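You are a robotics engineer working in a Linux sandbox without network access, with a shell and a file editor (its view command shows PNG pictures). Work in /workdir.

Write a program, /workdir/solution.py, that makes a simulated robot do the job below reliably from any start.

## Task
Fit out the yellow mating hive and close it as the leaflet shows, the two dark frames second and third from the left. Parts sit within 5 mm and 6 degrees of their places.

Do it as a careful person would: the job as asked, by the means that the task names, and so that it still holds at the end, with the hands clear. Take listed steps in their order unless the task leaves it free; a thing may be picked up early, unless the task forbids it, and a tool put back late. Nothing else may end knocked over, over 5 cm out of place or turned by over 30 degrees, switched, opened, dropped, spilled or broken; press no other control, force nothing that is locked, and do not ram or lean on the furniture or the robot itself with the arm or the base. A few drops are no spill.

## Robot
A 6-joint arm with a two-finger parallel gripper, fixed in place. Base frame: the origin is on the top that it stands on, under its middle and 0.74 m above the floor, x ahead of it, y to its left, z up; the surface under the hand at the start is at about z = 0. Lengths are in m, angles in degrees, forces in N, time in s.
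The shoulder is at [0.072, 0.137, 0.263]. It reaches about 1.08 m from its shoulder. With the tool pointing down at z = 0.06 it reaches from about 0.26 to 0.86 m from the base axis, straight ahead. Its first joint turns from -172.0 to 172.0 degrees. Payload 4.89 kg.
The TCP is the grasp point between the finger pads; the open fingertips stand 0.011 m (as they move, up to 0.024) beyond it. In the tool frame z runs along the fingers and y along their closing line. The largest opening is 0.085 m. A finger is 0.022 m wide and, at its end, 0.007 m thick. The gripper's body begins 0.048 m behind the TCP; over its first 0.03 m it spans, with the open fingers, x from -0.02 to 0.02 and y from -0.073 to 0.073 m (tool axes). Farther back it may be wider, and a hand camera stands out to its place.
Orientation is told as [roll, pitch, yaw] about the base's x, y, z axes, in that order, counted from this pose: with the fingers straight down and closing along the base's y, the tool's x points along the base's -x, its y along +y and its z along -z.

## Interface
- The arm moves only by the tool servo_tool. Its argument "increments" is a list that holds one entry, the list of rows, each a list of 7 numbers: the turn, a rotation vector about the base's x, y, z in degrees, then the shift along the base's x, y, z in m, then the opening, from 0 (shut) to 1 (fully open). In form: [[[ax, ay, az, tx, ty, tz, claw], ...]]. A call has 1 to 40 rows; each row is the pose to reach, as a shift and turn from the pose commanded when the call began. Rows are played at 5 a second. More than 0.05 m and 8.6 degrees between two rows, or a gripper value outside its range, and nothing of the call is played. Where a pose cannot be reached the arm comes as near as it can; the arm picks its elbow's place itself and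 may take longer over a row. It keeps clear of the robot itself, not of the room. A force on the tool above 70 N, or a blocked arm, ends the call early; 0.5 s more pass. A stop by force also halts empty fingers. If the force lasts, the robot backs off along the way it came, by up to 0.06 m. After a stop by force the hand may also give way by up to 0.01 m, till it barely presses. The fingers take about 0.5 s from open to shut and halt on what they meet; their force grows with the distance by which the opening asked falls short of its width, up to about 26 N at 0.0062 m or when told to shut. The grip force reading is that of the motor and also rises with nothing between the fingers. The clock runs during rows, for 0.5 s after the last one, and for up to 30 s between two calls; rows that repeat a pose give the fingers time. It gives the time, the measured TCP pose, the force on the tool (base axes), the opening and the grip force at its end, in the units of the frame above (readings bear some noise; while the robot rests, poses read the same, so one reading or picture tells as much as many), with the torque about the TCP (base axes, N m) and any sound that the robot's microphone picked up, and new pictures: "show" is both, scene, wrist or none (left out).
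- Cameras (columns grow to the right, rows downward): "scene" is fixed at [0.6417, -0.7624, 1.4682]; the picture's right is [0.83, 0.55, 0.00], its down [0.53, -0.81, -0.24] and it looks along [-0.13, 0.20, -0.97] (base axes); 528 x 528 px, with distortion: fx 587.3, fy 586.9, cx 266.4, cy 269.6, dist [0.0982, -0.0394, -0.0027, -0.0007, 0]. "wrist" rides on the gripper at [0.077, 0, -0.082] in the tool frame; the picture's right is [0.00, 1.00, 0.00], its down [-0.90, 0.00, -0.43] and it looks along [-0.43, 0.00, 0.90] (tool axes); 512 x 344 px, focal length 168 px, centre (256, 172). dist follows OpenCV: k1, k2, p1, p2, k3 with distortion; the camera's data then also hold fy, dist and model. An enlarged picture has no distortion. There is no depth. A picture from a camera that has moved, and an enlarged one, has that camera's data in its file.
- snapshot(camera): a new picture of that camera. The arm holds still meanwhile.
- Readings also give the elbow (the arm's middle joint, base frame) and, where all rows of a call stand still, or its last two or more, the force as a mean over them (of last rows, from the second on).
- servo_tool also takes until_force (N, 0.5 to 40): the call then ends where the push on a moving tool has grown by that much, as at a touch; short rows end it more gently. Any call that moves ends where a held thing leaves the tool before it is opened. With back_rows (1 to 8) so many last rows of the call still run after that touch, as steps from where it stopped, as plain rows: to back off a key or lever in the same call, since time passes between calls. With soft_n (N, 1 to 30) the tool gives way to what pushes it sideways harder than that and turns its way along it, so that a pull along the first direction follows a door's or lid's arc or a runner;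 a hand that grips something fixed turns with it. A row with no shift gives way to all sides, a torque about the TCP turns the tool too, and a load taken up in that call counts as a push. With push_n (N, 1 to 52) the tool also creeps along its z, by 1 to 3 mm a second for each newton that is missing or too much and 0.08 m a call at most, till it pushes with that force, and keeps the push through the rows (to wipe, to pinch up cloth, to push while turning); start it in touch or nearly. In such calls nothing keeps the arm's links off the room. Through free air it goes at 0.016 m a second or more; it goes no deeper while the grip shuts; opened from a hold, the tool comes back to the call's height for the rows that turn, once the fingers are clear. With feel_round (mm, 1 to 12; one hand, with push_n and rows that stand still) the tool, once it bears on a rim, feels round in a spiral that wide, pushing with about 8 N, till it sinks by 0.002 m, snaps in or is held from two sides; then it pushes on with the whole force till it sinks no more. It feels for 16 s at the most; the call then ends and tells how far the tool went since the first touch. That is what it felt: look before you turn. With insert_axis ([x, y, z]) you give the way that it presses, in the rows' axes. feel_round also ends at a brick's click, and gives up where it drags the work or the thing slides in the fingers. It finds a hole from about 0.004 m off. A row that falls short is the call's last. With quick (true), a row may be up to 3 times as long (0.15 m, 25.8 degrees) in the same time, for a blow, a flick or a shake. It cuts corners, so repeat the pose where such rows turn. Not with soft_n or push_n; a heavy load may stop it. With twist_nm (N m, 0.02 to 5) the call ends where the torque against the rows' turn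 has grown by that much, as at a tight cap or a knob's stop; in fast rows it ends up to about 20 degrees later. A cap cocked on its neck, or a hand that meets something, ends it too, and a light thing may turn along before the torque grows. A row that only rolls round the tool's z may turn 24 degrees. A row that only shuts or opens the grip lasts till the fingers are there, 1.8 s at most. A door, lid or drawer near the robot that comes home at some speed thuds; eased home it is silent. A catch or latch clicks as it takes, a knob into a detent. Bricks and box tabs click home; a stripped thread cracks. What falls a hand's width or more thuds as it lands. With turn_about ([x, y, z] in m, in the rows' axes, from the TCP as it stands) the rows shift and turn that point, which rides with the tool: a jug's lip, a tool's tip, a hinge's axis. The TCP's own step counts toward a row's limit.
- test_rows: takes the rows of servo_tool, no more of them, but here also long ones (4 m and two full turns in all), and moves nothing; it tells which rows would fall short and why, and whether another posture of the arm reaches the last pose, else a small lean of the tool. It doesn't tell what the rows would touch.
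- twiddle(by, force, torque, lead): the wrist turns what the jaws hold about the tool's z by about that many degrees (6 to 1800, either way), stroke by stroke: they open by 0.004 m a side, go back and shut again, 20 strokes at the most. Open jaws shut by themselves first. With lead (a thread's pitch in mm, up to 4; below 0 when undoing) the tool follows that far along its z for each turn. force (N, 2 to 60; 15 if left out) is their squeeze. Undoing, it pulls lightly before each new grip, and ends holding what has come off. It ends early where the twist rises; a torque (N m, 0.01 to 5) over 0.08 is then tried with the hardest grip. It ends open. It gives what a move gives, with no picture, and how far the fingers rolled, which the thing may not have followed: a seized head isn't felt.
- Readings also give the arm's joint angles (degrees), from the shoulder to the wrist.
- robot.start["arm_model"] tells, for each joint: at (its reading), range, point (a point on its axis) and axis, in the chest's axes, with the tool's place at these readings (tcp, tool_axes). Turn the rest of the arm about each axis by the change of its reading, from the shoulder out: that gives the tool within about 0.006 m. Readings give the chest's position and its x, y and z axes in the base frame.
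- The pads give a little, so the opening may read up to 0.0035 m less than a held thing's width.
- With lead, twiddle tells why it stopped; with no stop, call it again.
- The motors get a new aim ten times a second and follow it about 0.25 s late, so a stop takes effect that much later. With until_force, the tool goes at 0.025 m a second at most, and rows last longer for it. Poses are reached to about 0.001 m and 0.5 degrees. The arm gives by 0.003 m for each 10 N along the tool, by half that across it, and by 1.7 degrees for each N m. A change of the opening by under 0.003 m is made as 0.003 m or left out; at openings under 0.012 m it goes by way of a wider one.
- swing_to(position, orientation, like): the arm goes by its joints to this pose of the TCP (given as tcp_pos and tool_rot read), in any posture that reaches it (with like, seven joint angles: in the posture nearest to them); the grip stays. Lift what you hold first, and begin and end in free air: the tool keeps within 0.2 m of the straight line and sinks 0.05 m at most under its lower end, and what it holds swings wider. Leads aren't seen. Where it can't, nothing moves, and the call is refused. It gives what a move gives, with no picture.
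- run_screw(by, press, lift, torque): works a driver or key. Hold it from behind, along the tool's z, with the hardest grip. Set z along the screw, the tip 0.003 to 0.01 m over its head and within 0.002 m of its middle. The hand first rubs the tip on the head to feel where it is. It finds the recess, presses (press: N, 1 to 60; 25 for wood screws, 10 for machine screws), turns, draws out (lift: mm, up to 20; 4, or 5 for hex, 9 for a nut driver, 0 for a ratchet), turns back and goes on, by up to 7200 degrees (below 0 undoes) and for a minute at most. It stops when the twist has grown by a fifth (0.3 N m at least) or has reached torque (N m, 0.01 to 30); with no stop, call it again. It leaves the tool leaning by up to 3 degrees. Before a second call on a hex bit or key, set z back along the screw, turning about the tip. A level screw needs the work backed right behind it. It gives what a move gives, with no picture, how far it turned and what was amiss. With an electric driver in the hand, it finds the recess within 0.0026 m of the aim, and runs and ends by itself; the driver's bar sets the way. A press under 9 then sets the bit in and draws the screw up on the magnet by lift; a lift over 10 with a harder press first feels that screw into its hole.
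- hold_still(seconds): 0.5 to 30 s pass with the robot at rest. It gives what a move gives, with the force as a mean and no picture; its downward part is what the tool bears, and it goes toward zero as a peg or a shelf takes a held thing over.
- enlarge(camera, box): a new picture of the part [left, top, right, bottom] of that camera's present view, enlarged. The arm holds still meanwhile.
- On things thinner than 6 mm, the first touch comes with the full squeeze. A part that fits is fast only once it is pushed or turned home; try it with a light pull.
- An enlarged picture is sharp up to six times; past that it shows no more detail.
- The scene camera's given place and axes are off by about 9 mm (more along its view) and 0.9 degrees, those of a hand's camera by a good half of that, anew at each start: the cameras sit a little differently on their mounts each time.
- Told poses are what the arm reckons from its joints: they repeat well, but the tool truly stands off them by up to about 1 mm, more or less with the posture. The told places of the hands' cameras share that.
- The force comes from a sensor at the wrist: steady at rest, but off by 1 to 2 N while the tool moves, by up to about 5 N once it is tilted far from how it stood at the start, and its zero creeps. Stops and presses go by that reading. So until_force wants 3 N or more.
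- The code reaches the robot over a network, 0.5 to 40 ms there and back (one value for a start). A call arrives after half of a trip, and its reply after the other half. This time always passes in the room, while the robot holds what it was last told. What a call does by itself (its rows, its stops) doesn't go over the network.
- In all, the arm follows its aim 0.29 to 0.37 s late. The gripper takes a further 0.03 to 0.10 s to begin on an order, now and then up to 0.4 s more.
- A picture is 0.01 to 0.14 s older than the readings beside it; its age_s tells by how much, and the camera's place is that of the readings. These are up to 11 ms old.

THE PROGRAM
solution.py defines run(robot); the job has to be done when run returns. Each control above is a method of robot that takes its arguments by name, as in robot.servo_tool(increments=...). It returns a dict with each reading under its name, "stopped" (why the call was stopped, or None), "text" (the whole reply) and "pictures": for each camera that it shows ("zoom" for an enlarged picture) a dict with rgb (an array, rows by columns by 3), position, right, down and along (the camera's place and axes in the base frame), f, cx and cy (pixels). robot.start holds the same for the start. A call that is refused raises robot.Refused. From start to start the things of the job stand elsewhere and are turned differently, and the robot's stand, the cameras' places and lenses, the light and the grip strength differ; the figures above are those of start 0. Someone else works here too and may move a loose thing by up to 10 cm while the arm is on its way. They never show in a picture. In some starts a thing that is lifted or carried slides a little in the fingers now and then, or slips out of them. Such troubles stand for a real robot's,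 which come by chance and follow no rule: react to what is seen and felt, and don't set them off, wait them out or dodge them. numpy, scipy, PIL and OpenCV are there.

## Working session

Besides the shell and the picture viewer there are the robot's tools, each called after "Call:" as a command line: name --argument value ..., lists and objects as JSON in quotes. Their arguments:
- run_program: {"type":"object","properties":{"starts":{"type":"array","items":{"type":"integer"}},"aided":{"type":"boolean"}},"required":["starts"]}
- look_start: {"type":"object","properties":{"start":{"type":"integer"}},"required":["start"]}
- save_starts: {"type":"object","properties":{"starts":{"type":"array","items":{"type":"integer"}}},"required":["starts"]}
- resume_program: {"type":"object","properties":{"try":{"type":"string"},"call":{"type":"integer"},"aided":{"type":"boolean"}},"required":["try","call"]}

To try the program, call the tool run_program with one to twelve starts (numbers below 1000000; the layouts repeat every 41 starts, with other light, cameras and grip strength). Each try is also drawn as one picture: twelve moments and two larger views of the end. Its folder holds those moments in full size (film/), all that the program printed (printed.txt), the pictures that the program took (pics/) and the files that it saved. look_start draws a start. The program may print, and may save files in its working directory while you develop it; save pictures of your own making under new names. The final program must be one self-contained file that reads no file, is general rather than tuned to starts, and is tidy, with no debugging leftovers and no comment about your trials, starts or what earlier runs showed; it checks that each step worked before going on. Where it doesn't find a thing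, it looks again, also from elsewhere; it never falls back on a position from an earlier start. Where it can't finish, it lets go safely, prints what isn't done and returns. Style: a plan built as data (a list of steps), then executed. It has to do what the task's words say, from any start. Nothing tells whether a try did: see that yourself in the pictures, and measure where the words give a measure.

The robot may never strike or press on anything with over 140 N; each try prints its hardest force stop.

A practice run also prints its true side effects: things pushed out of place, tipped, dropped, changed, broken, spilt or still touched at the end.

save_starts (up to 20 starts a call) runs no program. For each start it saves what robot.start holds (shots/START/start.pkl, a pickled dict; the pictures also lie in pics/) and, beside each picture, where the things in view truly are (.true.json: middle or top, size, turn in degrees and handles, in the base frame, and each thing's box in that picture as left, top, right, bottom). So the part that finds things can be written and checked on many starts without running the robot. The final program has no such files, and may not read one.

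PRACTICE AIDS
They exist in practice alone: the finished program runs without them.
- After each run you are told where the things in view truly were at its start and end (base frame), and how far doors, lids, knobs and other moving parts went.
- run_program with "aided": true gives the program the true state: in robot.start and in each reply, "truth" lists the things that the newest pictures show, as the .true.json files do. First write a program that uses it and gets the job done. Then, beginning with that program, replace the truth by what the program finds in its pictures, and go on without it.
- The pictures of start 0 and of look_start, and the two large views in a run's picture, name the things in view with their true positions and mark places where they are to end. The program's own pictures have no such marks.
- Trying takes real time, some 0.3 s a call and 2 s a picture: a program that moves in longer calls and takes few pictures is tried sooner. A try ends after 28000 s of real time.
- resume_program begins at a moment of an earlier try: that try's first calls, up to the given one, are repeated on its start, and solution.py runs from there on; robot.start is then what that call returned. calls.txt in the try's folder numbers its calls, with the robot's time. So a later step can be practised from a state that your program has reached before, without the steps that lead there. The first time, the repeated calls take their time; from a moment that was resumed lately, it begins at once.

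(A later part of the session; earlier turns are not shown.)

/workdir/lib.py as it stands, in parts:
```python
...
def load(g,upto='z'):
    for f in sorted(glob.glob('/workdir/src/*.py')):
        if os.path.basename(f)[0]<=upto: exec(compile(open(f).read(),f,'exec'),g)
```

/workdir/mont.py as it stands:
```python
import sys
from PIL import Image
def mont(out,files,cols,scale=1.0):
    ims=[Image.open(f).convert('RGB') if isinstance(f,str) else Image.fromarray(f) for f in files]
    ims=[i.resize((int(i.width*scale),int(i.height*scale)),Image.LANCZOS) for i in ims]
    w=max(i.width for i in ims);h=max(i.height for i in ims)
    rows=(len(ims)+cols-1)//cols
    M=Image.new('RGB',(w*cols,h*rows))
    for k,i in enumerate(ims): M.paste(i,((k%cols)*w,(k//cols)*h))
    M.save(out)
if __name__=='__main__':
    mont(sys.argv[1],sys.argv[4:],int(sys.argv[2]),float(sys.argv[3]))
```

```bash
cd /workdir && cat src/c_colours.py src/d_shapes.py src/e_sight.py
```

```text
COLOURS = {k: None for k in "table dark black pale brown cork wax comb yellow orange red green pine blue cloth white enamel".split()}


# ---------------------------------------------------------------- what the things look like

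NOTCHES = [-97.1 + 31.06 * i for i in range(5)]
EXCLUDER_NOTCH, FEEDER_X, ENTRANCE_X = 56.1, 91.0, -35.0
FLOOR_Z, RIM_Z, SPACER_Z, LEDGE_Z = 12.0, 98.0, 104.3, 110.6
BIG_HOLE_X, SMALL_HOLE_X = 90.0, -50.6


def hive_solids():
    """The hive body: x runs to the right for someone who faces the entrance, y away from them."""
    solids = [box("pale", (-125, 125), (-62.4, 62.4), (0, FLOOR_Z)),
              box("pale", (ENTRANCE_X - 50, ENTRANCE_X + 50), (-100, -62.4), (0, FLOOR_Z))]
    stops = [-113] + [x + side for x in NOTCHES for side in (-8.8, 8.8)]
    stops += [EXCLUDER_NOTCH - 6.8, EXCLUDER_NOTCH + 6.8, 113]
    for sign in (-1, 1):
        wall = sign * 52.1, sign * 62.4
        solids.append(box("yellow", (-115, 115), wall, (FLOOR_Z, RIM_Z)))
        solids.append(box("yellow", (sign * 115, sign * 125), (-62.4, 62.4), (FLOOR_Z, LEDGE_Z)))
        lip = [(121.1, LEDGE_Z), (125, LEDGE_Z), (125, 117.8), (123.9, 117.8), (121.1, 114)]
        solids.append(prism("yellow", "y", (-62.4, 62.4), [(sign * x, z) for x, z in lip]))
        post = [(58.5, RIM_Z), (62.4, RIM_Z), (62.4, 117.8), (61.5, 117.8), (58.5, 114)]
        solids += [prism("yellow", "x", xs, [(sign * y, z) for y, z in post]) for xs in both(110, 121.1)]
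        for a, b in zip(stops[::2], stops[1::2]):
            solids.append(prism("pale", "y", wall, [(a, RIM_Z), (b, RIM_Z), (b, 101), (b - 3, SPACER_Z),
                                                    (a + 3, SPACER_Z), (a, 101)]))
        guide = [(25.8, FLOOR_Z), (32.1, FLOOR_Z), (32.1, 48.3), (28.3, 48.3), (25.8, 45.5)]
        solids.append(prism("pale", "y", (-73.5, -62.4), [(ENTRANCE_X + sign * x, z) for x, z in guide]))
        solids.append(prism("pale", "x", (ENTRANCE_X + sign * 19, ENTRANCE_X + sign * 25.8),
                            [(-73.5, FLOOR_Z), (-69.4, FLOOR_Z), (-69.4, 45.5), (-72, 48.3), (-73.5, 48.3)]))
    colour, disc = drum("cloth", [(40, -62.9), (40, -62.4)], 60.2, 53, sides=16)
    return solids + [(colour, disc[:, [0, 2, 1]])]


def frame_solids(wood, sheet):
    return [box(wood, (-8, 8), (-60, 60), (76, 88)), box(wood, (-6, 6), (-49, 49), (0, 6)),
            box(sheet, (-3, 3), (-43, 43), (6, 76))] + [box(wood, (-6, 6), ys, (6, 76)) for ys in both(43, 49)]


def leaflet_solids():
    """A sheet that leans back by 30 degrees, in strips, on a foot with two struts."""
    face = np.linspace((-96.8, 2.8), (53.3, 265.4), 4)
    solids = [prism("white", "x", (-210, 210), [a, b, b + (2.9, -1.6), a + (2.9, -1.6)]) for a, b in zip(face, face[1:])]
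    solids += [prism("white", "x", xs, [(-93, 4), (96, 4), (26, 213)]) for xs in both(124, 127)]
    return solids + [box("white", (-210, 210), (-95, 96), (0, 4))]


def rack_solids():
    solids = [box("dark", (-149, 149), (-249, 71), (0, 8))]
    for ys in both(51.5, 62):
        solids.append(box("dark", (-134, 134), ys, (79, 92)))
        solids += [box("dark", (x - 13.5, x + 13.5), ys, (92, 99)) for x in range(-90, 91, 45)]
        solids += [box("dark", xs, ys, (8, 99)) for xs in both(120, 134)]
    return solids


HIVE = Shape(hive_solids())
LEAFLET = Shape(leaflet_solids())
RACK = Shape(rack_solids())
TRAY = Shape([box("dark", (-149, 149), (-159.6, 159.6), (0, 8)), drum("dark", [(26, 8), (26, 53.5)], 35.5, 119, 16),
              drum("black", [(13, 53.5), (13, 53.6)], 35.5, 119, 16)]
             + [box("dark", (16, 75), (25 + a, 25 + b), (8, 25)) for a, b in both(3, 8.8)])
BASIN = Shape([box("enamel", (-140, 140), (-105, 105), (0, 5)), drum("cloth", [(150, 5), (130, 50)], sides=8)]
              + [box("enamel", (-145, 145), ys, (5, 98)) for ys in both(105, 111)]
              + [box("enamel", xs, (-105, 105), (5, 98)) for xs in both(140, 146)])
STAND = Shape([box("black", (-140, 155), (-215, 150), (70, 100)), drum("black", [(260, 0), (260, 70)], sides=12),
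               drum("black", [(150, 100), (130, 330)], 60, 0, 12), drum("black", [(90, 100), (90, 900)], -90, -160, 8)])
SLIDE = Shape([box("red", (-25, 25), (-4.8, 0), (9.4, 50)), box("red", (-7.5, 7.5), (-27.7, -4.8), (34.3, 50))]
              + [prism("red", "y", (-4.8, 0), [(k * 6, 9.4), (k * 25, 9.4), (k * 25, 1.5), (k * 23.5, 0), (k * 6, 0)])
                 for k in (-1, 1)])
FEEDER = Shape([box("green", (-20.5, 20.5), (-50, 50), (0, 3)), box("green", (-17.5, 17.5), (-5, 5), (3, 96))]
               + [box("green", xs, (-50, 50), (3, 60)) for xs in both(17.5, 20.5)]
               + [box("green", (-17.5, 17.5), ys, (3, 60)) for ys in both(47, 50)])
CANDY = Shape([box("white", (-14.2, 14.2), (-16.7, 16.7), (0, 89.7))])
EXCLUDER = Shape([box("blue", (-6, 6), (-60, 60), (82, 94)), box("blue", (-1.5, 1.5), (-50, 50), (0, 82))])
PALE_FRAME = Shape(frame_solids("pale", "wax"))
DARK_FRAME = Shape(frame_solids("brown", "comb"))
CROWN = Shape([box("pale", (-120, 120), (-57.5, 57.5), (0, 8)), box("brown", (-20, 34), (-8, 8), (8, 22)),
               drum("dark", [(24, -0.05), (24, 8.05)], BIG_HOLE_X, sides=16),
               drum("dark", [(14, -0.05), (14, 8.05)], SMALL_HOLE_X, sides=16)])
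CORK = Shape([drum("cork", [(32, 8), (32, 20), (30.5, 21)]), drum("cork", [(21, 0), (23, 8)])])
CAGE = Shape([drum("orange", [(22, 44), (22, 57), (20.5, 58)]), drum("orange", [(12, 0), (12, 44)], sides=16)])
ROOF = Shape([box("pine", (-134, 134), (-71.5, 71.5), (0, 47)), box("pale", (-93, 93), (-9, 9), (47, 62))])

FULL_OPENING = 0.085


def fingertip(opening):
    """How far the fingertips stand beyond the TCP: they swing forward as they shut."""
    return np.sqrt(0.0571 ** 2 - (opening / 2 - 0.005) ** 2) - 0.0323


@lru_cache(maxsize=None)
def hand_shape(opening_mm):
    half, tip = opening_mm / 2, fingertip(opening_mm * MM) / MM
    solids = [box("black", (-30, 30), (-38, 38), (-100, -64)), drum("black", [(80, -150), (80, -100)], sides=12),
              box("black", (40, 100), (-45, 45), (-120, -80))]
    for sign in (-1, 1):
        for width, outline in (
                (11, [(half, tip), (half + 7, tip), (half + 8, tip - 37.5), (half, tip - 37.5)]),
                (11, [(half + 7, tip - 8), (half + 12.5, tip - 10), (half + 30, tip - 50), (half + 1, tip - 50)]),
                (19.5, [(half + 2, tip - 41), (half + 14, tip - 41), (20, -82), (6, -76)]),
                (14, [(half + 29, tip - 48), (half + 16, tip - 52), (30, -92), (66 + half / 6, -92), (66 + half / 6, -70)])):
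            solids.append(prism("black", "x", (-width, width), [(sign * y, z) for y, z in outline]))
    return Shape(solids)


def hand(opening):
    return hand_shape(round(opening / MM))


# ---------------------------------------------------------------- matching solids to pictures

class Camera:
    """What is learnt about the wrist camera: how it sits on its mount, and its colour cast."""

    def __init__(self):
        self.correction = np.zeros(6)
        self.palette = np.ones((64 ** 3, len(COLOURS)), np.float32)

    def chances(self, rgb, colours):
        """The chance that each pixel shows the colour of that number."""
        code = np.clip(rgb, 0, 255).astype(np.int32) >> 2
        return self.palette[code[..., 0] << 12 | code[..., 1] << 6 | code[..., 2], colours]


class View:
    """A picture, with the place it was taken from and the hand (and its load) in the foreground."""

    def __init__(self, picture, camera, foreground):
        self.camera, self.foreground, self.rgb = camera, foreground, picture["rgb"]
        self.focal, self.centre = picture["f"], np.array([picture["cx"], picture["cy"]]) - 0.5
        self.size = np.array(self.rgb.shape[1::-1])
        self.mount = shift(*picture["position"])
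        axes = np.column_stack([picture[axis] for axis in ("right", "down", "along")])
        self.mount[:3, :3] = Rotation.from_matrix(axes).as_matrix()
        self.blurs = {}

    @property
    def pose(self):
        return self.mount @ twist(self.camera.correction)

    def project(self, points):
        local = apply(inverse(self.pose), points)
        return self.centre + self.focal * local[..., :2] / np.maximum(local[..., 2:], 1e-4)

    def frames(self, pixels, margin=3):
        return ((pixels > margin) & (pixels < self.size - 1 - margin)).all(-1)

    def sample(self, pixels, blur):
        blur = round(max(blur, 0.6), 1)
        if blur not in self.blurs:
            self.blurs[blur] = cv2.GaussianBlur(self.rgb.astype(np.float32), (0, 0), blur)
        return cv2.remap(self.blurs[blur], pixels.astype(np.float32), None, cv2.INTER_CUBIC,
                         borderMode=cv2.BORDER_REPLICATE)


def unhidden(points, origin, bodies):
    """Which of the points show from `origin` past the (shape, pose) bodies."""
    free = np.ones(len(points), bool)
    ranges = np.linalg.norm(points - origin, axis=1)
    rays = unit(points - origin)
    for shape, pose in bodies:
        middle = apply(pose, shape.middle) - origin
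        near = free & (np.linalg.norm(np.cross(rays, middle), axis=1) < shape.radius)
        if near.any():
            free[near] = shape.cast(apply(inverse(pose), origin), rays[near] @ pose[:3, :3])[0] > ranges[near] - MM
    return free


def visible_edges(view, shape, pose, others):
    origin = view.pose[:3, 3]
    pixel = np.linalg.norm(apply(pose, shape.middle) - origin) / view.focal
    points, across, colours = shape.outline(apply(inverse(pose), origin), max(4 * pixel, shape.radius / 40))
    keep = view.frames(view.project(apply(pose, points)))
    keep[keep] = unhidden(apply(pose, points[keep]), origin, view.foreground + others)
    return points[keep], across[keep], colours[keep]


def seek_edges(view, pixels, normals, colours, width):
    """Along each normal: how far off an edge between the expected colours lies, and how sure that is."""
    step = max(0.5, width / 4)
    offsets = step * np.arange(-14, 15)
    lines = pixels[:, None] + offsets[:, None] * normals[:, None]
    aside = 1.5 * step * normals[:, None, ::-1] * [1, -1]
    profile = sum(view.sample(lines + k * aside, 0.7 * step) for k in (-1, 0, 1)) / 3
    slope = np.linalg.norm(profile[:, 2:] - profile[:, :-2], axis=2)
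    before, here, after = slope[:, 2:-4], slope[:, 3:-3], slope[:, 4:-2]
    at = offsets[4:-4] + step * np.clip(0.5 * (before - after) / np.minimum(before - 2 * here + after, -1e-6), -1, 1)
    strength = np.where((here > before) & (here >= after), here ** 2 / (here ** 2 + 7 ** 2), 0)
    reach = int(np.clip(round(2 / step), 2, 4))
    agreement = 1.0
    for side, seen in enumerate((profile[:, 4 - reach:25 - reach], profile[:, 4 + reach:25 + reach])):
        chance = view.camera.chances(seen, colours[:, [side]].clip(0) + (colours[:, [side]] < 0) * colours[:, [1 - side]])
        agreement = agreement * np.where(colours[:, [side]] < 0, 1 - 0.75 * chance, 0.05 + 0.95 * chance)
    weights = strength * agreement * np.exp(-0.5 * (at / width) ** 2)
    return (weights * at).sum(1) / (weights.sum(1) + 1e-9), weights.max(1)


Match = namedtuple("Match", "pose quality support")


def fit(shape, pose, views, leeway, reach, others=(), axes=np.eye(3), calibrate=False):
    """Move the shape till its edges lie on those in the views.

    `leeway` is how far it may be off, in three shifts (mm) and three turns along and about `axes`;
    `reach` is how far edges are first looked for. With `calibrate`, the camera's mount is fitted too.
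    """
    camera, others = views[0].camera, list(others)
    spread = np.concatenate([np.multiply(leeway, [MM] * 3 + [np.radians(1)] * 3),
                             np.array([4 * MM, 4 * MM, 6 * MM, 0.012, 0.012, 0.012]) * (1 if calibrate else 1e-6)])
    moved = np.concatenate([np.zeros(6), camera.correction * calibrate])
    widths = list(np.geomspace(reach, 0.4 * MM, 2 + int(2.5 * np.log(reach / (0.4 * MM))))) + [0.4 * MM]
    for round_, width in enumerate([reach] + widths):
        if round_ % 3 == 0:
            edges = [visible_edges(view, shape, pose, others) for view in views]
        middle = apply(pose, shape.middle)
        normal, pull, scores = np.diag(spread ** -2.0), -moved / spread ** 2, [np.zeros(0)]
        for view, (points, across, colours) in zip(views, edges):
            if len(points) < 4:
                continue
            points, across = apply(pose, points), across @ pose[:3, :3].T
            eye = view.pose
            pixel = np.linalg.norm(points - eye[:3, 3], axis=1).mean() / view.focal
            pixels = view.project(points)
            motion = (view.project(points + 1e-5 * across) - pixels) / 1e-5
            tangent = view.project(points + 1e-5 * np.cross(across, unit(points - eye[:3, 3]))) - pixels
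            normals = unit(tangent[:, ::-1] * [1, -1])
            gain = (motion * normals).sum(1)
            normals, gain = normals * np.sign(gain)[:, None], np.abs(gain)
            offsets, sure = seek_edges(view, pixels, normals, colours, max(width / pixel, 1.2))
            rows = np.hstack([across @ axes, np.cross(points - middle, across) @ axes,
                              -across @ eye[:3, :3], -np.cross(points - eye[:3, 3], across) @ eye[:3, :3]])
            noise = (0.6 * pixel) ** 2 + (0.3 * MM) ** 2 + (0.5 * width) ** 2
            weights = sure / (sure + 0.2) * min(1, 60 / len(points)) / noise
            normal += rows.T @ (rows * weights[:, None])
            pull += rows.T @ (weights * offsets / gain)
            scores.append(sure[colours[:, 0] != colours[:, 1]])
        step = np.linalg.solve(normal, pull)
        moved += step
        pose = shift(*middle) @ twist(np.concatenate([axes @ step[:3], axes @ step[3:6]])) @ shift(*-middle) @ pose
        if calibrate:
            camera.correction = moved[6:].copy()
    scores = np.concatenate(scores)
    return Match(pose, scores.sum() / (len(scores) + 5), len(scores))
```

```bash
cd /workdir && cat lib.py dv.py t1.py t2.py exp/base.py
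```

```text
# dev: load src modules into the caller's namespace
import glob,os
def load(g,upto='z'):
    for f in sorted(glob.glob('/workdir/src/*.py')):
        if os.path.basename(f)[0]<=upto: exec(compile(open(f).read(),f,'exec'),g)
# dev helpers on top of src
import lib,pickle,glob,json,time,sys; lib.load(globals())
from mont import mont
np.set_printoptions(precision=3,suppress=True,linewidth=160)
NAMES={'mating hive body':HIVE,'pale wax frame':PALE_FRAME,'dark comb frame':DARK_FRAME,'bee candy block':CANDY,'entrance slide':SLIDE,'hive feeder':FEEDER,'queen excluder':EXCLUDER,'crown board':CROWN,'queen cage':CAGE,'feed hole cork':CORK,'hive roof':ROOF,'mating hive leaflet':LEAFLET}
def tpose(t):
    sh=NAMES[t['name']]
    return shift(*t['centre'])@turn('z',t['yaw'])@turn('x',t['tilt'] if 'slide' in t['name'] else 0)@shift(*-sh.middle)
def tool(l):
    T=shift(*l['tcp']); T[:3,:3]=Rotation.from_euler('xyz',l['rot'],degrees=True).as_matrix()@np.diag([-1.,1,-1]); return T
def getviews(s,cam):
    L=pickle.load(open(f'runs/007_start{s}/log.pkl','rb'))
    V=[]
    for l in L[2:]:
        v=View(l['pic'],cam,[(hand(l['width']),tool(l))]); v.tag=l['tag']; v.truth=l['truth']; V.append(v)
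    tr=[t for t in L[0]['truth'] if t['name'] in NAMES]
    for l in L[1:]:
        for n in NAMES:
            a=[t for t in l['truth'] if t['name']==n]
            if len(a)>sum(t['name']==n for t in tr): tr=[t for t in tr if t['name']!=n]+a
    return V,tr
def overlay(v,bodies,k=2,crop=None):
    im=cv2.resize(v.rgb,None,fx=k,fy=k,interpolation=cv2.INTER_CUBIC)
    for i,(sh,T) in enumerate(bodies):
        P=visible_edges(v,sh,T,[b for j,b in enumerate(bodies) if j!=i])[0]
        for q in v.project(apply(T,P)): cv2.circle(im,tuple(np.round(((q+0.5)*k-0.5)*8).astype(int)),7,(0,255,255),-1,cv2.LINE_AA,3)
    return im
def labels(v,bodies,st=2):
    U,W=np.meshgrid(np.arange(0,v.size[0],st),np.arange(0,v.size[1],st)); px=np.column_stack([U.ravel(),W.ravel()])
    rays=unit(np.column_stack([(px-v.centre)/v.focal,np.ones(len(px))]))@v.pose[:3,:3].T; o=v.pose[:3,3]
    best=np.full(len(px),np.inf); lab=np.full(len(px),-1); who=np.full(len(px),-1); up=np.zeros(len(px))
    for i,(sh,T) in enumerate(list(bodies)+v.foreground):
        near=np.where(np.linalg.norm(np.cross(rays,apply(T,sh.middle)-o),axis=1)<sh.radius)[0]
        for a in range(0,len(near),5000):
            n=near[a:a+5000]; r,f=sh.cast(apply(inverse(T),o),rays[n]@T[:3,:3]); ok=r<best[n]
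            best[n[ok]]=r[ok]; lab[n[ok]]=sh.colours[f[ok]]; who[n[ok]]=i; up[n[ok]]=sh.planes[f[ok],:3]@T[2,:3]
    G=o+rays*(-o[2]/np.minimum(rays[:,2],-1e-6))[:,None]
    return lab.reshape(U.shape),who.reshape(U.shape),up.reshape(U.shape),G.reshape(*U.shape,3),v.rgb[::st,::st]
from dv import *
R={}
for s in (0,1,3,5,9,11,15,18,22,25):
    cam=Camera(); V,tr=getviews(s,cam); t0=time.time()
    B=[[NAMES[t['name']],tpose(t),t['name']] for t in tr]
    h=[b for b in B if b[0] is HIVE][0]; h[1][2,3]=0
    m=fit(HIVE,h[1],[v for v in V if v.tag=='hive']+[v for v in V if v.tag in('parts','rack')][1::2],(3,3,0.01,0.01,0.01,1),0.008,calibrate=True); h[1]=m.pose
    print(s,cam.correction[:3]*1e3,np.degrees(cam.correction[3:]),round(m.quality,2),'%.1fs'%(time.time()-t0),end=' | ')
    for b in B:
        if b[0] in (HIVE,LEAFLET): continue
        m=fit(b[0],b[1],[v for v in V if v.tag in('parts','rack','slide','hive')],(3,3,3,6,6,3),0.002,[(c[0],c[1]) for c in B if c is not b and c[0] is not LEAFLET])
        print(b[2].split()[-1][:4],'%.1f'%((apply(m.pose,b[0].middle)-apply(b[1],b[0].middle))[2]*1e3),end=' '); b[1]=m.pose
    print()
    R[s]=(cam.correction,[(b[2],b[1]) for b in B])
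pickle.dump(R,open('tmp/R.pkl','wb'))
from dv import *
R=pickle.load(open('tmp/R.pkl','rb')); D={}; CN=list(COLOURS)
for s in (1,3,5,9,11,15,18,25):
    cam=Camera(); V,tr=getviews(s,cam); cam.correction=R[s][0]
    B=[(NAMES[n],T) for n,T in R[s][1] if 'leaf' not in n]
    ex=[T for sh,T in B if sh is EXCLUDER][0].copy(); ex=shift(*ex[:2,3],-0.001)@turn('z',heading(ex[:3,0]))@shift(0.0225)
    rk=fit(RACK,ex,[v for v in V if v.tag=='rack'],(3,3,.01,.01,.01,1),0.003,B)
    PV=[v for v in V if v.tag=='parts'][1::2]
    tr_=max((fit(TRAY,turn('z',45)@shift(u,-0.472,-0.001),PV,(20,20,.01,.01,.01,2),0.012,B) for u in (0.62,0.65,0.68,0.71,0.74)),key=lambda m:m.quality)
    print(s,round(rk.quality,2),round(tr_.quality,2),apply(turn('z',-45),tr_.pose[:3,3]))
    B+=[(RACK,rk.pose),(TRAY,tr_.pose)]
    lf=[(LEAFLET,T) for n,T in R[s][1] if 'leaf' in n]; bs=[(BASIN,shift(0.548,0.566)@turn('z',45))]
    for k,v in enumerate(V):
        BB=B+(lf+bs if v.tag=='first' else [])
        lab,who,up,G,rgb=labels(v,BB)
        u,w=apply(turn('z',-45),G)[...,:2].transpose(2,0,1)
        lab[(lab<0)&(u>0.2)&(u<0.85)&(w>-0.63)&(w<-0.22)]=0
        if v.tag!='first': lab[(lab==0)&(w>-0.27)]=-1
        key=(lab+1)*40+(who+1); er=cv2.erode(key.astype(np.float32),np.ones((3,3)))==cv2.dilate(key.astype(np.float32),np.ones((3,3)))
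        for c in np.unique(lab[lab>=0]):
            for w_ in np.unique(who[(lab==c)&er]):
                m=(lab==c)&er&(who==w_); i=np.random.permutation(m.sum())[:400]
                nm='table' if w_<0 else 'hand' if w_>=len(BB) else [n for n in globals() if globals()[n] is BB[w_][0] and n.isupper() and len(n)>2][0]
                D.setdefault((CN[c],nm),[]).append(np.column_stack([rgb[m][i],up[m][i],np.full(len(i),s),np.full(len(i),k)]))
D={k:np.vstack(v) for k,v in D.items()}
pickle.dump(D,open('tmp/D.pkl','wb'))
F=lambda c:np.column_stack([np.log((c[:,0]+8)/(c[:,1]+8)),np.log((c[:,2]+8)/(c[:,1]+8)),np.log(c[:,:3].mean(1)+8)])
tb=D[('table','table')]
for s in np.unique(tb[:,4]):
    t=tb[tb[:,4]==s]; print(s,np.median(F(t),0),'per view',np.array([np.median(F(t[t[:,5]==k]),0) for k in np.unique(t[:,5])]).std(0))
for k,c in sorted(D.items()):
    f=F(c)
    for s in np.unique(c[:,4]): f[c[:,4]==s]-=np.median(F(tb[tb[:,4]==s]),0)
    t=c[:,3]>0.7
    print(k,len(c),'top',*((np.median(f[t],0).round(2),f[t].std(0).round(2)) if t.any() else ()),'side',*((np.median(f[~t],0).round(2),f[~t].std(0).round(2)) if (~t).any() else ()))
import numpy as np, pickle
from scipy.spatial.transform import Rotation as Rot
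R0=np.diag([-1.,1,-1])
def rpy2R(r): return Rot.from_euler('xyz',r,degrees=True).as_matrix()@R0
def R2rpy(R): return Rot.from_matrix(R@R0).as_euler('xyz',degrees=True)
def Rz(a): return Rot.from_euler('z',a,degrees=True).as_matrix()
BASE=np.array([0.06,0,0.263]); A2,A3,D4,D5,TL=0.425,0.392,0.134,0.1,0.242
def fk(q):
    j1,j2,j3,j4,j5,j6=q; ph=j2+j3-j4
    R=Rz(j1)@Rot.from_euler('YXZ',[ph,90-j5,-j6],degrees=True).as_matrix()@R0
    a,b,c=np.radians([j2,j2+j3,ph])
    w=np.array([A2*np.sin(a)+A3*np.sin(b)+D5*np.cos(c),D4,A2*np.cos(a)+A3*np.cos(b)-D5*np.sin(c)])
    return BASE+Rz(j1)@w+TL*R[:,2],R
def ik(p,R):
    w=np.array(p)-TL*R[:,2]-BASE; r=np.hypot(*w[:2])
    j1=np.degrees(np.arctan2(w[1],w[0])-np.arcsin(D4/r))
    ph,al,g=Rot.from_matrix(Rz(-j1)@R@R0).as_euler('YXZ',degrees=True)
    x=np.sqrt(r*r-D4*D4)-D5*np.cos(np.radians(ph)); z=w[2]+D5*np.sin(np.radians(ph))
    c=(x*x+z*z-A2*A2-A3*A3)/(2*A2*A3)
    if abs(c)>0.995: return None
    j3=np.arccos(c); j2=np.arctan2(x,z)-np.arctan2(A3*np.sin(j3),A2+A3*c)
    j2,j3=np.degrees([j2,j3])
    if abs(g)>172: return None
    return np.array([j1,j2,j3,j2+j3-ph,90-al,-g])
class Arm:
    def __init__(s,robot):
        s.r=robot; s.last=robot.start; s.log=[]; s.claw=1.0; s.truth={}
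        s.sync()
    def sync(s):
        s.p=np.array(s.last['tcp_pos'],float); s.R=rpy2R(s.last['tool_rot'])
    def play(s,poses,claw=None,hold=2,**k):
        if claw is None: claw=s.claw
        s.claw=claw
        poses=list(poses)+[poses[-1]]*hold
        while poses:
            rows=[]
            for p,R in poses[:40]:
                w=Rot.from_matrix(R@s.R.T).as_rotvec(degrees=True)
                if np.linalg.norm(w)>150: break
                rows.append([float(x) for x in [*w,*(p-s.p),claw]])
            s.last=s.r.servo_tool(increments=[rows],**k)
            s.p,s.R=poses[len(rows)-1]; poses=poses[len(rows):]
            m=[x for x in s.last if 'leant' in x or 'reach' in x]
            if m: print(m)
            if s.last['stopped']: print('STOP',s.last['stopped']); s.sync(); return s.last
        e=np.array(s.last['tcp_pos'])-s.p
        if np.linalg.norm(e)>0.003: print('off',e); s.sync()
        return s.last
    def move(s,p,R=None,claw=None,step=0.04,ang=8,hold=2,**k):
        if R is None: R=s.R
        p=np.array(p,float); d=p-s.p; w=Rot.from_matrix(R@s.R.T).as_rotvec()
        n=int(max(np.linalg.norm(d)/step,np.degrees(np.linalg.norm(w))/ang))+1
        return s.play([(s.p+d*i/n,Rot.from_rotvec(w*i/n).as_matrix()@s.R) for i in range(1,n+1)],claw,hold,**k)
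    def go(s,p,R):
        q0,q1=ik(s.p,s.R),ik(p,R)
        if q1 is None: print('no ik',p,R2rpy(R)); return False
        n=1
        while True:
            P=[fk(q0+(q1-q0)*i/n) for i in range(n+1)]
            if all(np.linalg.norm(a[0]-b[0])<0.045 and Rot.from_matrix(a[1]@b[1].T).magnitude()<np.radians(7.5) for a,b in zip(P,P[1:])): break
            n+=1
        s.play(P[1:]); return True
    def look(s,target,yaw,tilt,dist):
        """camera looks along azimuth yaw, tilt from the vertical"""
        R=rpy2R([0,25.5-tilt,yaw])
        cam=np.array(target)-R@np.array([-0.43,0,0.903])*dist
        p=cam-R@np.array([0.077,0,-0.082])
        low=min((p+R@np.array(c))[2] for c in [[0,0,0.02],[0.1,0,-0.08],[0.04,0,-0.05]])
        if low<0.13: print('too low',yaw,tilt); return False
        if ik(p,R) is None: print('no ik',yaw,tilt); return False
        if np.abs(ik(p,R)-ik(s.p,s.R)).max()>30 and s.p[2]<0.25:
            s.move([*s.p[:2],0.25],hold=0)
        return s.go(p,R)
    def pic(s,tag,zoom=1,at=None):
        if zoom==1: r=s.r.snapshot(camera='wrist'); p=r['pictures']['wrist']
        else:
            u,v=(256,172) if at is None else at
            w,h=256/zoom,172/zoom
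            r=s.r.enlarge(camera='wrist',box=[int(u-w),int(v-h),int(u+w),int(v+h)]); p=r['pictures']['zoom']
        s.log.append(dict(tag=tag,pic=p,tcp=s.last['tcp_pos'],rot=s.last['tool_rot'],q=s.last['joint angles'],truth=r.get('truth'),width=s.last['grip_width']))
        return p
    def spic(s,tag,pt,half):
        c=s.r.start['pictures']['scene']; d=np.array(pt)-c['position']
        u=c['cx']+c['f']*(d@c['right'])/(d@c['along']); v=c['cy']+c['f']*(d@c['down'])/(d@c['along']); h=max(44,half*c['f']/(d@c['along']))
        r=s.r.enlarge(camera='scene',box=[int(max(0,u-h)),int(max(0,v-h)),int(min(527,u+h)),int(min(527,v+h))]); p=r['pictures']['zoom']
        s.log.append(dict(tag='scene '+tag,pic=p,tcp=s.last['tcp_pos'],rot=s.last['tool_rot'],q=s.last['joint angles'],truth=r.get('truth'),width=s.last['grip_width']))
    def save(s): pickle.dump(s.log,open('log.pkl','wb'))
```

```bash
cd /workdir && cat t3.py mont.py && cat exp/e4.py | head -60; python -c "
import pickle
L=pickle.load(open('runs/007_start9/log.pkl','rb'))
for l in L: print(l['tag'],l['pic']['rgb'].shape,round(l['pic']['f']),[round(x,3) for x in l['tcp']],l['rot'])
for t in L[0]['truth']: print(t)
"
```

```text
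from dv import *
D=pickle.load(open('tmp/D.pkl','rb')); tb=D[('table','table')]; ref=np.array([170,155,133.])
for k in [('green','FEEDER'),('pine','ROOF'),('blue','EXCLUDER'),('cloth','BASIN'),('red','SLIDE'),('cork','CORK'),('orange','CAGE'),('comb','DARK_FRAME'),('wax','PALE_FRAME'),('cloth','HIVE')]:
    c=D[k]; c=c[~np.isin(c[:,4],(5,15))].copy()
    for s in np.unique(c[:,4]):
        t=np.median(tb[tb[:,4]==s][:,:3],0); gn=ref/t; gn/=gn[1]; c[c[:,4]==s,:3]*=gn
    c=c[np.argsort(c[:,1]),:3]; n=len(c)
    print(k,[(tuple(int(v) for v in np.median(c[int(a*n):int(b*n)],0)),int(np.std(c[int(a*n):int(b*n)]@[0,1,-1])),int(np.std(c[int(a*n):int(b*n)]@[1,-1,0]))) for a,b in ((0.02,0.1),(.25,.35),(.55,.65),(.8,.88),(.95,.99))])
import sys
from PIL import Image
def mont(out,files,cols,scale=1.0):
    ims=[Image.open(f).convert('RGB') if isinstance(f,str) else Image.fromarray(f) for f in files]
    ims=[i.resize((int(i.width*scale),int(i.height*scale)),Image.LANCZOS) for i in ims]
    w=max(i.width for i in ims);h=max(i.height for i in ims)
    rows=(len(ims)+cols-1)//cols
    M=Image.new('RGB',(w*cols,h*rows))
    for k,i in enumerate(ims): M.paste(i,((k%cols)*w,(k//cols)*h))
    M.save(out)
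if __name__=='__main__':
    mont(sys.argv[1],sys.argv[4:],int(sys.argv[2]),float(sys.argv[3]))
def run(robot):
    A=Arm(robot)
    T={}
    for t in robot.start['truth']: T.setdefault(t['name'],t)
    A.log.append(dict(tag='start',pic=robot.start['pictures']['scene'],truth=robot.start['truth'],tcp=A.last['tcp_pos'],rot=A.last['tool_rot'],q=A.last['joint angles'],width=0.085))
    r=robot.enlarge(camera='scene',box=[0,0,528,528]); A.log.append(dict(A.log[0],tag='scene',pic=r['pictures']['zoom']))
    A.move([*A.p[:2],0.45])
    q=A.last['joint angles']; j1=q[0]
    if q[5]<0:
        qq=ik(A.p,A.R); A.last=robot.swing_to(position=list(map(float,A.p)),orientation=A.last['tool_rot'],like=[float(v) for v in np.insert(qq,2,0)]); print(A.last['text']); A.sync()
    for s,z,yaw,pitch in [(0.55,0.5,90,0),(0.62,0.45,90,25),(0.62,0.45,-90,15)]:
        R=rpy2R([0,pitch,j1+yaw]); w=BASE+Rz(j1)@[s,D4,0]; w[2]=z+TL
        A.go(w+TL*R[:,2],R); A.pic('first')
    az=lambda p:np.degrees(np.arctan2(p[1],p[0]-0.06))
    h=np.array([*T['mating hive body']['centre'][:2],0.08]); a=az(h)
    for yaw,t in [(-130,25),(-45,0),(45,30),(130,15)]:
        if A.look(h,a+yaw,t,0.32): A.pic('hive',2.2)
    c=np.mean([T[n]['centre'] for n in ['hive feeder','entrance slide','queen cage','feed hole cork','crown board']],0); a=az(c)
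    for yaw,t in [(70,20),(0,25),(-70,20)]:
        if A.look(c,a+yaw,t,0.42): A.pic('parts',1); A.pic('parts',2)
    for yaw,t in [(-100,25),(-50,38),(0,20),(50,38),(100,25)]:
        if A.look(T['entrance slide']['centre'],a+yaw,t,0.3): A.pic('slide',6)
    A.go(np.array([0.6,0.0,0.35]),rpy2R([0,0,0]))
    c=np.mean([T[n]['centre'] for n in ['hive roof','queen excluder']],0); a=az(c)
    for yaw,t in [(-60,10),(60,15)]:
        if A.look(c,a+yaw,t,0.42): A.pic('rack',1.7)
    A.save()
start (528, 528, 3) 403 [0.359, 0.262, 0.306] [0.0, 0.1, 0.1]
scene (528, 528, 3) 416 [0.359, 0.262, 0.306] [0.0, 0.1, 0.1]
first (344, 512, 3) 168 [0.522, 0.327, 0.499] [0.2, -0.1, 111.4]
first (344, 512, 3) 168 [0.624, 0.258, 0.473] [0.1, 25.0, 111.4]
first (344, 512, 3) 168 [0.564, 0.411, 0.458] [-0.1, 15.0, -68.5]
hive (344, 512, 3) 368 [0.615, -0.11, 0.287] [0.0, 0.3, -145.9]
hive (344, 512, 3) 368 [0.582, -0.173, 0.293] [0.1, 25.3, -60.9]
hive (344, 512, 3) 368 [0.499, -0.181, 0.281] [0.0, -4.3, 29.0]
hive (344, 512, 3) 368 [0.575, -0.163, 0.294] [0.1, 10.4, 114.4]
parts (344, 512, 3) 168 [0.744, 0.073, 0.333] [0.0, 5.6, 82.0]
parts (344, 512, 3) 336 [0.744, 0.073, 0.333] [0.0, 5.6, 82.0]
parts (344, 512, 3) 168 [0.656, 0.126, 0.325] [-0.1, 0.4, 11.6]
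parts (344, 512, 3) 336 [0.656, 0.126, 0.325] [-0.1, 0.4, 11.6]
parts (344, 512, 3) 168 [0.715, 0.21, 0.333] [-0.2, 5.4, -58.0]
parts (344, 512, 3) 336 [0.715, 0.21, 0.333] [-0.2, 5.4, -58.0]
slide (344, 512, 3) 1013 [0.811, 0.178, 0.203] [0.0, 0.5, -88.1]
slide (344, 512, 3) 1013 [0.74, 0.185, 0.187] [0.0, -12.5, -38.2]
slide (344, 512, 3) 1013 [0.779, 0.121, 0.207] [0.0, 5.5, 11.7]
slide (344, 512, 3) 1013 [0.769, 0.047, 0.188] [-0.1, -12.5, 62.1]
slide (344, 512, 3) 1013 [0.831, 0.081, 0.203] [0.0, 0.6, 111.9]
rack (344, 512, 3) 285 [0.315, -0.329, 0.362] [0.0, 15.5, -114.4]
rack (344, 512, 3) 285 [0.259, -0.351, 0.359] [0.0, 10.6, 5.4]
{'name': 'mating hive body', 'centre': [0.566, -0.143, 0.059], 'size': [0.25, 0.162, 0.118], 'yaw': 105.0, 'tilt': 0, 'foot_top_z': [0.0, 0.119]}
{'name': 'pale wax frame', 'centre': [0.174, -0.363, 0.06], 'size': [0.016, 0.12, 0.088], 'yaw': 48.0, 'tilt': 0, 'foot_top_z': [0.016, 0.104]}
{'name': 'dark comb frame', 'centre': [0.295, -0.23, 0.06], 'size': [0.016, 0.12, 0.088], 'yaw': 48.0, 'tilt': 0, 'foot_top_z': [0.016, 0.104]}
{'name': 'dark comb frame', 'centre': [0.204, -0.33, 0.06], 'size': [0.016, 0.12, 0.088], 'yaw': 48.0, 'tilt': 0, 'foot_top_z': [0.016, 0.104]}
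{'name': 'pale wax frame', 'centre': [0.265, -0.263, 0.06], 'size': [0.016, 0.12, 0.088], 'yaw': 48.0, 'tilt': 0, 'foot_top_z': [0.016, 0.104]}
{'name': 'pale wax frame', 'centre': [0.325, -0.196, 0.06], 'size': [0.016, 0.12, 0.088], 'yaw': 48.0, 'tilt': 0, 'foot_top_z': [0.016, 0.104]}
{'name': 'bee candy block', 'centre': [0.693, 0.033, 0.053], 'size': [0.029, 0.034, 0.09], 'yaw': -32.0, 'tilt': 0, 'foot_top_z': [0.008, 0.098]}
{'name': 'bee candy block', 'centre': [0.721, 0.097, 0.053], 'size': [0.029, 0.034, 0.09], 'yaw': 4.0, 'tilt': 0, 'foot_top_z': [0.008, 0.098]}
{'name': 'entrance slide', 'centre': [0.812, 0.128, 0.014], 'size': [0.05, 0.028, 0.05], 'yaw': 48.0, 'tilt': 54, 'foot_top_z': [-0.012, 0.041]}
{'name': 'hive feeder', 'centre': [0.597, 0.107, 0.056], 'size': [0.041, 0.1, 0.096], 'yaw': -173.0, 'tilt': 0, 'foot_top_z': [0.008, 0.104]}
{'name': 'queen excluder', 'centre': [0.234, -0.296, 0.057], 'size': [0.012, 0.12, 0.094], 'yaw': 48.0, 'tilt': 0, 'foot_top_z': [0.01, 0.104]}
{'name': 'crown board', 'centre': [0.844, 0.041, 0.019], 'size': [0.24, 0.115, 0.022], 'yaw': 45.0, 'tilt': 0, 'foot_top_z': [0.008, 0.03]}
{'name': 'queen cage', 'centre': [0.654, 0.155, 0.037], 'size': [0.022, 0.022, 0.058], 'yaw': -69.0, 'tilt': 0, 'foot_top_z': [0.008, 0.066]}
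{'name': 'feed hole cork', 'centre': [0.865, 0.302, 0.011], 'size': [0.032, 0.032, 0.021], 'yaw': 37.0, 'tilt': 0, 'foot_top_z': [0.0, 0.021]}
{'name': 'hive roof', 'centre': [0.379, -0.398, 0.039], 'size': [0.268, 0.143, 0.062], 'yaw': 48.0, 'tilt': 0, 'foot_top_z': [0.008, 0.07]}
{'name': 'mating hive leaflet', 'centre': [0.304, 0.282, 0.133], 'size': [0.42, 0.193, 0.265], 'yaw': 41.0, 'tilt': 0, 'foot_top_z': [0.0, 0.265]}
```

View /workdir/start0/pics/000_scene.png

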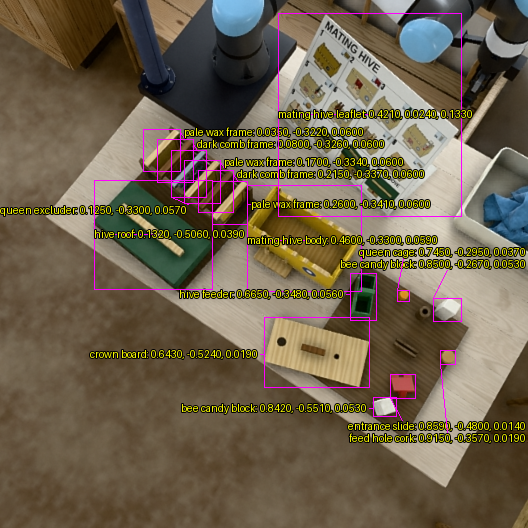

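```bash
cd /workdir && python -c "
import pickle
from mont import mont
L=pickle.load(open('runs/007_start9/log.pkl','rb'))
mont('tmp/a.png',[L[i]['pic']['rgb'] for i in (2,3,4,5,9,10,15,17,20)],3)
"; python - <<'E'
import json,glob,numpy as np
for s in range(27):
    T=json.load(open(glob.glob(f'/workdir/shots/{s}/pics/*scene.true.json')[0]))
    T=T if isinstance(T,list) else T.get('things',T)
    d={}
    for t in T: d.setdefault(t['name'],[]).append(t)
    f=lambda n:' '.join('%d,%d,%d%s'%(t['centre'][0]*100,t['centre'][1]*100,t.get('yaw',0),('t%d'%t['tilt'] if t.get('tilt') else '')) for t in d.get(n,[]))
    print(s,'H',f('mating hive body'),'L',f('mating hive leaflet'),'X',f('queen excluder'),'R',f('hive roof'),'F',f('hive feeder'),'S',f('entrance slide'),'Cr',f('crown board'),'Ca',f('bee candy block'),'Q',f('queen cage'),'K',f('feed hole cork'))
E
```

```text
0 H 46,-33,0 L 42,2,-12 X 12,-33,-5 R 13,-50,-5 F 66,-34,-157 S 85,-48,33t54 Cr 64,-52,-161 Ca 84,-55,50 85,-26,89 Q 74,-29,34 K 91,-35,179
1 H 59,0,-82 L 29,25,49 X 31,-22,47 R 41,-39,-142 F 73,16,47 S 86,20,-115t59 Cr 94,11,47 Ca 81,17,145 78,8,-168 Q 80,33,139 K 66,25,-138
2 H 67,-3,31 L 30,26,39 X 35,-18,45 R 49,-30,-131 F 74,19,45 S 90,25,45t3 Cr 95,14,45 Ca 81,24,176 86,20,110 Q 75,26,82 K 68,36,-84
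3 H 51,-2,48 L 29,29,44 X 28,-26,45 R 42,-38,-144 F 71,7,155 S 71,27,87t47 Cr 87,7,45 Ca 66,21,-159 79,13,-122 Q 79,23,-180 K 74,39,171
4 H 63,-4,62 L  X 30,-22,43 R 44,-34,43 F 71,15,45 S 81,30,-41t2 Cr 92,10,45 Ca 76,26,23 78,18,45 Q 80,12,78 K 73,33,-78
5 H 55,7,25 L 30,34,46 X 30,-15,45 R 44,-26,45 F 68,27,-142 S 83,30,53t29 Cr 92,20,47 Ca 78,19,-104 74,30,-135 Q 75,36,-91 K 83,44,-32
6 H 56,3,42 L 34,31,39 X 30,-22,48 R 43,-38,43t3 F 70,16,45 S 87,23,-102t29 Cr 82,2,52 Ca 78,16,76 84,28,-16 Q 75,10,-31 K 73,31,-104t2
7 H 55,9,45 L 30,34,53 X 32,-16,43 R 52,-20,44 F 72,18,60 S 78,27,64t54 Cr 91,18,45 Ca 64,26,-122 83,33,-66 Q 84,24,169 K 67,33,103
8 H 47,-34,0 L 41,4,1 X 12,-33,0 R 23,-51,1 F 67,-36,161 S 79,-37,-9t32 Cr 77,-51,0 Ca 75,-42,-172 75,-30,34 Q 81,-30,0 K 97,-34,-54
9 H 56,-14,105 L 30,28,41 X 23,-29,48 R 37,-39,48 F 59,10,-173 S 81,12,48t54 Cr 84,4,45 Ca 69,3,-32 72,9,4 Q 65,15,-69 K 86,30,37
10 H 61,-3,133 L  X 31,-22,48 R 45,-32,48 F 66,17,103 S 86,22,45t3 Cr 93,15,-138 Ca 84,27,152 78,18,45 Q 76,30,-4 K 84,34,24
11 H 58,6,-42 L 30,29,44 X 32,-22,49 R 46,-32,49 F 72,12,65 S 88,25,-110t63 Cr 91,11,45 Ca 81,14,-56 80,23,-22 Q 80,34,133 K 75,41,-92
12 H 60,0,-58 L 34,30,40 X 32,-21,45 R 44,-37,51t3 F 68,17,40 S 82,16,30t54 Cr 89,10,40 Ca 75,11,163 78,24,-19 Q 83,26,-99 K 84,34,-4
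13 H 69,-2,137 L  X 34,-19,46 R 54,-24,55 F 78,16,-144 S 86,28,-45t54 Cr 99,19,35 Ca 76,27,45 71,26,35 Q 83,23,88 K 88,40,90
14 H 56,2,-119 L 32,27,36 X 33,-22,44 R 45,-36,44t2 F 70,16,45 S 81,32,140t54 Cr 91,11,45 Ca 73,23,45 82,15,-136 Q 79,23,-23 K 61,28,-1
15 H 64,0,-116 L  X 32,-16,47 R 46,-26,47 F 72,20,24 S 79,41,-148t65 Cr 91,18,45 Ca 81,21,-97 80,31,46 Q 65,28,-55 K 64,38,67
16 H 52,9,-136 L 29,35,42 X 30,-14,46 R 45,-25,46 F 69,26,39 S 81,22,-40t54 Cr 92,17,46 Ca 84,33,-166 79,17,-132 Q 79,35,46 K 76,43,136
17 H 59,-9,60 L 31,27,36 X 28,-25,46 R 42,-36,46 F 65,12,-120 S 69,20,-86t54 Cr 87,7,45 Ca 80,12,141 80,23,143 Q 77,28,28 K 75,37,-37
18 H 60,-10,-85 L 27,23,56 X 27,-26,44 R 38,-40,53 F 69,9,-119 S 78,29,57t54 Cr 87,7,45 Ca 77,10,-135 73,19,94 Q 81,23,160 K 60,24,-3
19 H 58,-9,153 L 31,30,43 X 28,-25,46 R 46,-36,46t3 F 64,16,-139 S 71,22,117t54 Cr 87,7,45 Ca 80,12,56 81,24,-5 Q 78,20,-154 K 64,31,-167
20 H 59,2,135 L 28,24,52 X 31,-22,44 R 40,-39,-129 F 71,15,43 S 87,21,43t3 Cr 92,10,43 Ca 76,28,167 77,9,-48 Q 83,14,-163 K 67,35,68
21 H 64,-6,106 L 28,26,52 X 31,-21,48 R 39,-36,45 F 66,19,66 S 86,22,45t3 Cr 89,8,-142 Ca 73,23,45 79,16,-159 Q 79,25,-47 K 66,34,147
22 H 60,-12,-11 L  X 28,-26,44 R 38,-44,37t2 F 67,14,42 S 83,19,42t3 Cr 87,8,42 Ca 73,28,49 74,18,133 Q 75,11,-55 K 80,38,102t20
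23 H 63,-4,-49 L 31,29,39 X 31,-21,44 R 39,-38,-122 F 74,11,-133 S 88,22,-54t29 Cr 91,10,44 Ca 68,19,14 85,26,56 Q 84,15,55 K 90,39,66
24 H 61,3,145 L  X 32,-15,47 R 44,-26,46 F 68,24,39 S 85,28,39t3 Cr 91,18,-156 Ca 82,32,-39 70,31,-159 Q 78,39,-156 K 83,40,-47
25 H 56,2,-74 L 33,28,52 X 31,-22,48 R 45,-32,48 F 72,14,-127 S 85,20,-131t32 Cr 91,11,45 Ca 71,24,113 82,14,-47 Q 76,27,83 K 92,38,137
26 H 63,-4,-47 L 30,28,38 X 31,-21,45 R 45,-31,45 F 73,16,44 S 89,22,44t3 Cr 91,9,42 Ca 76,24,-46 81,16,-98 Q 83,27,107 K 74,33,-134
```

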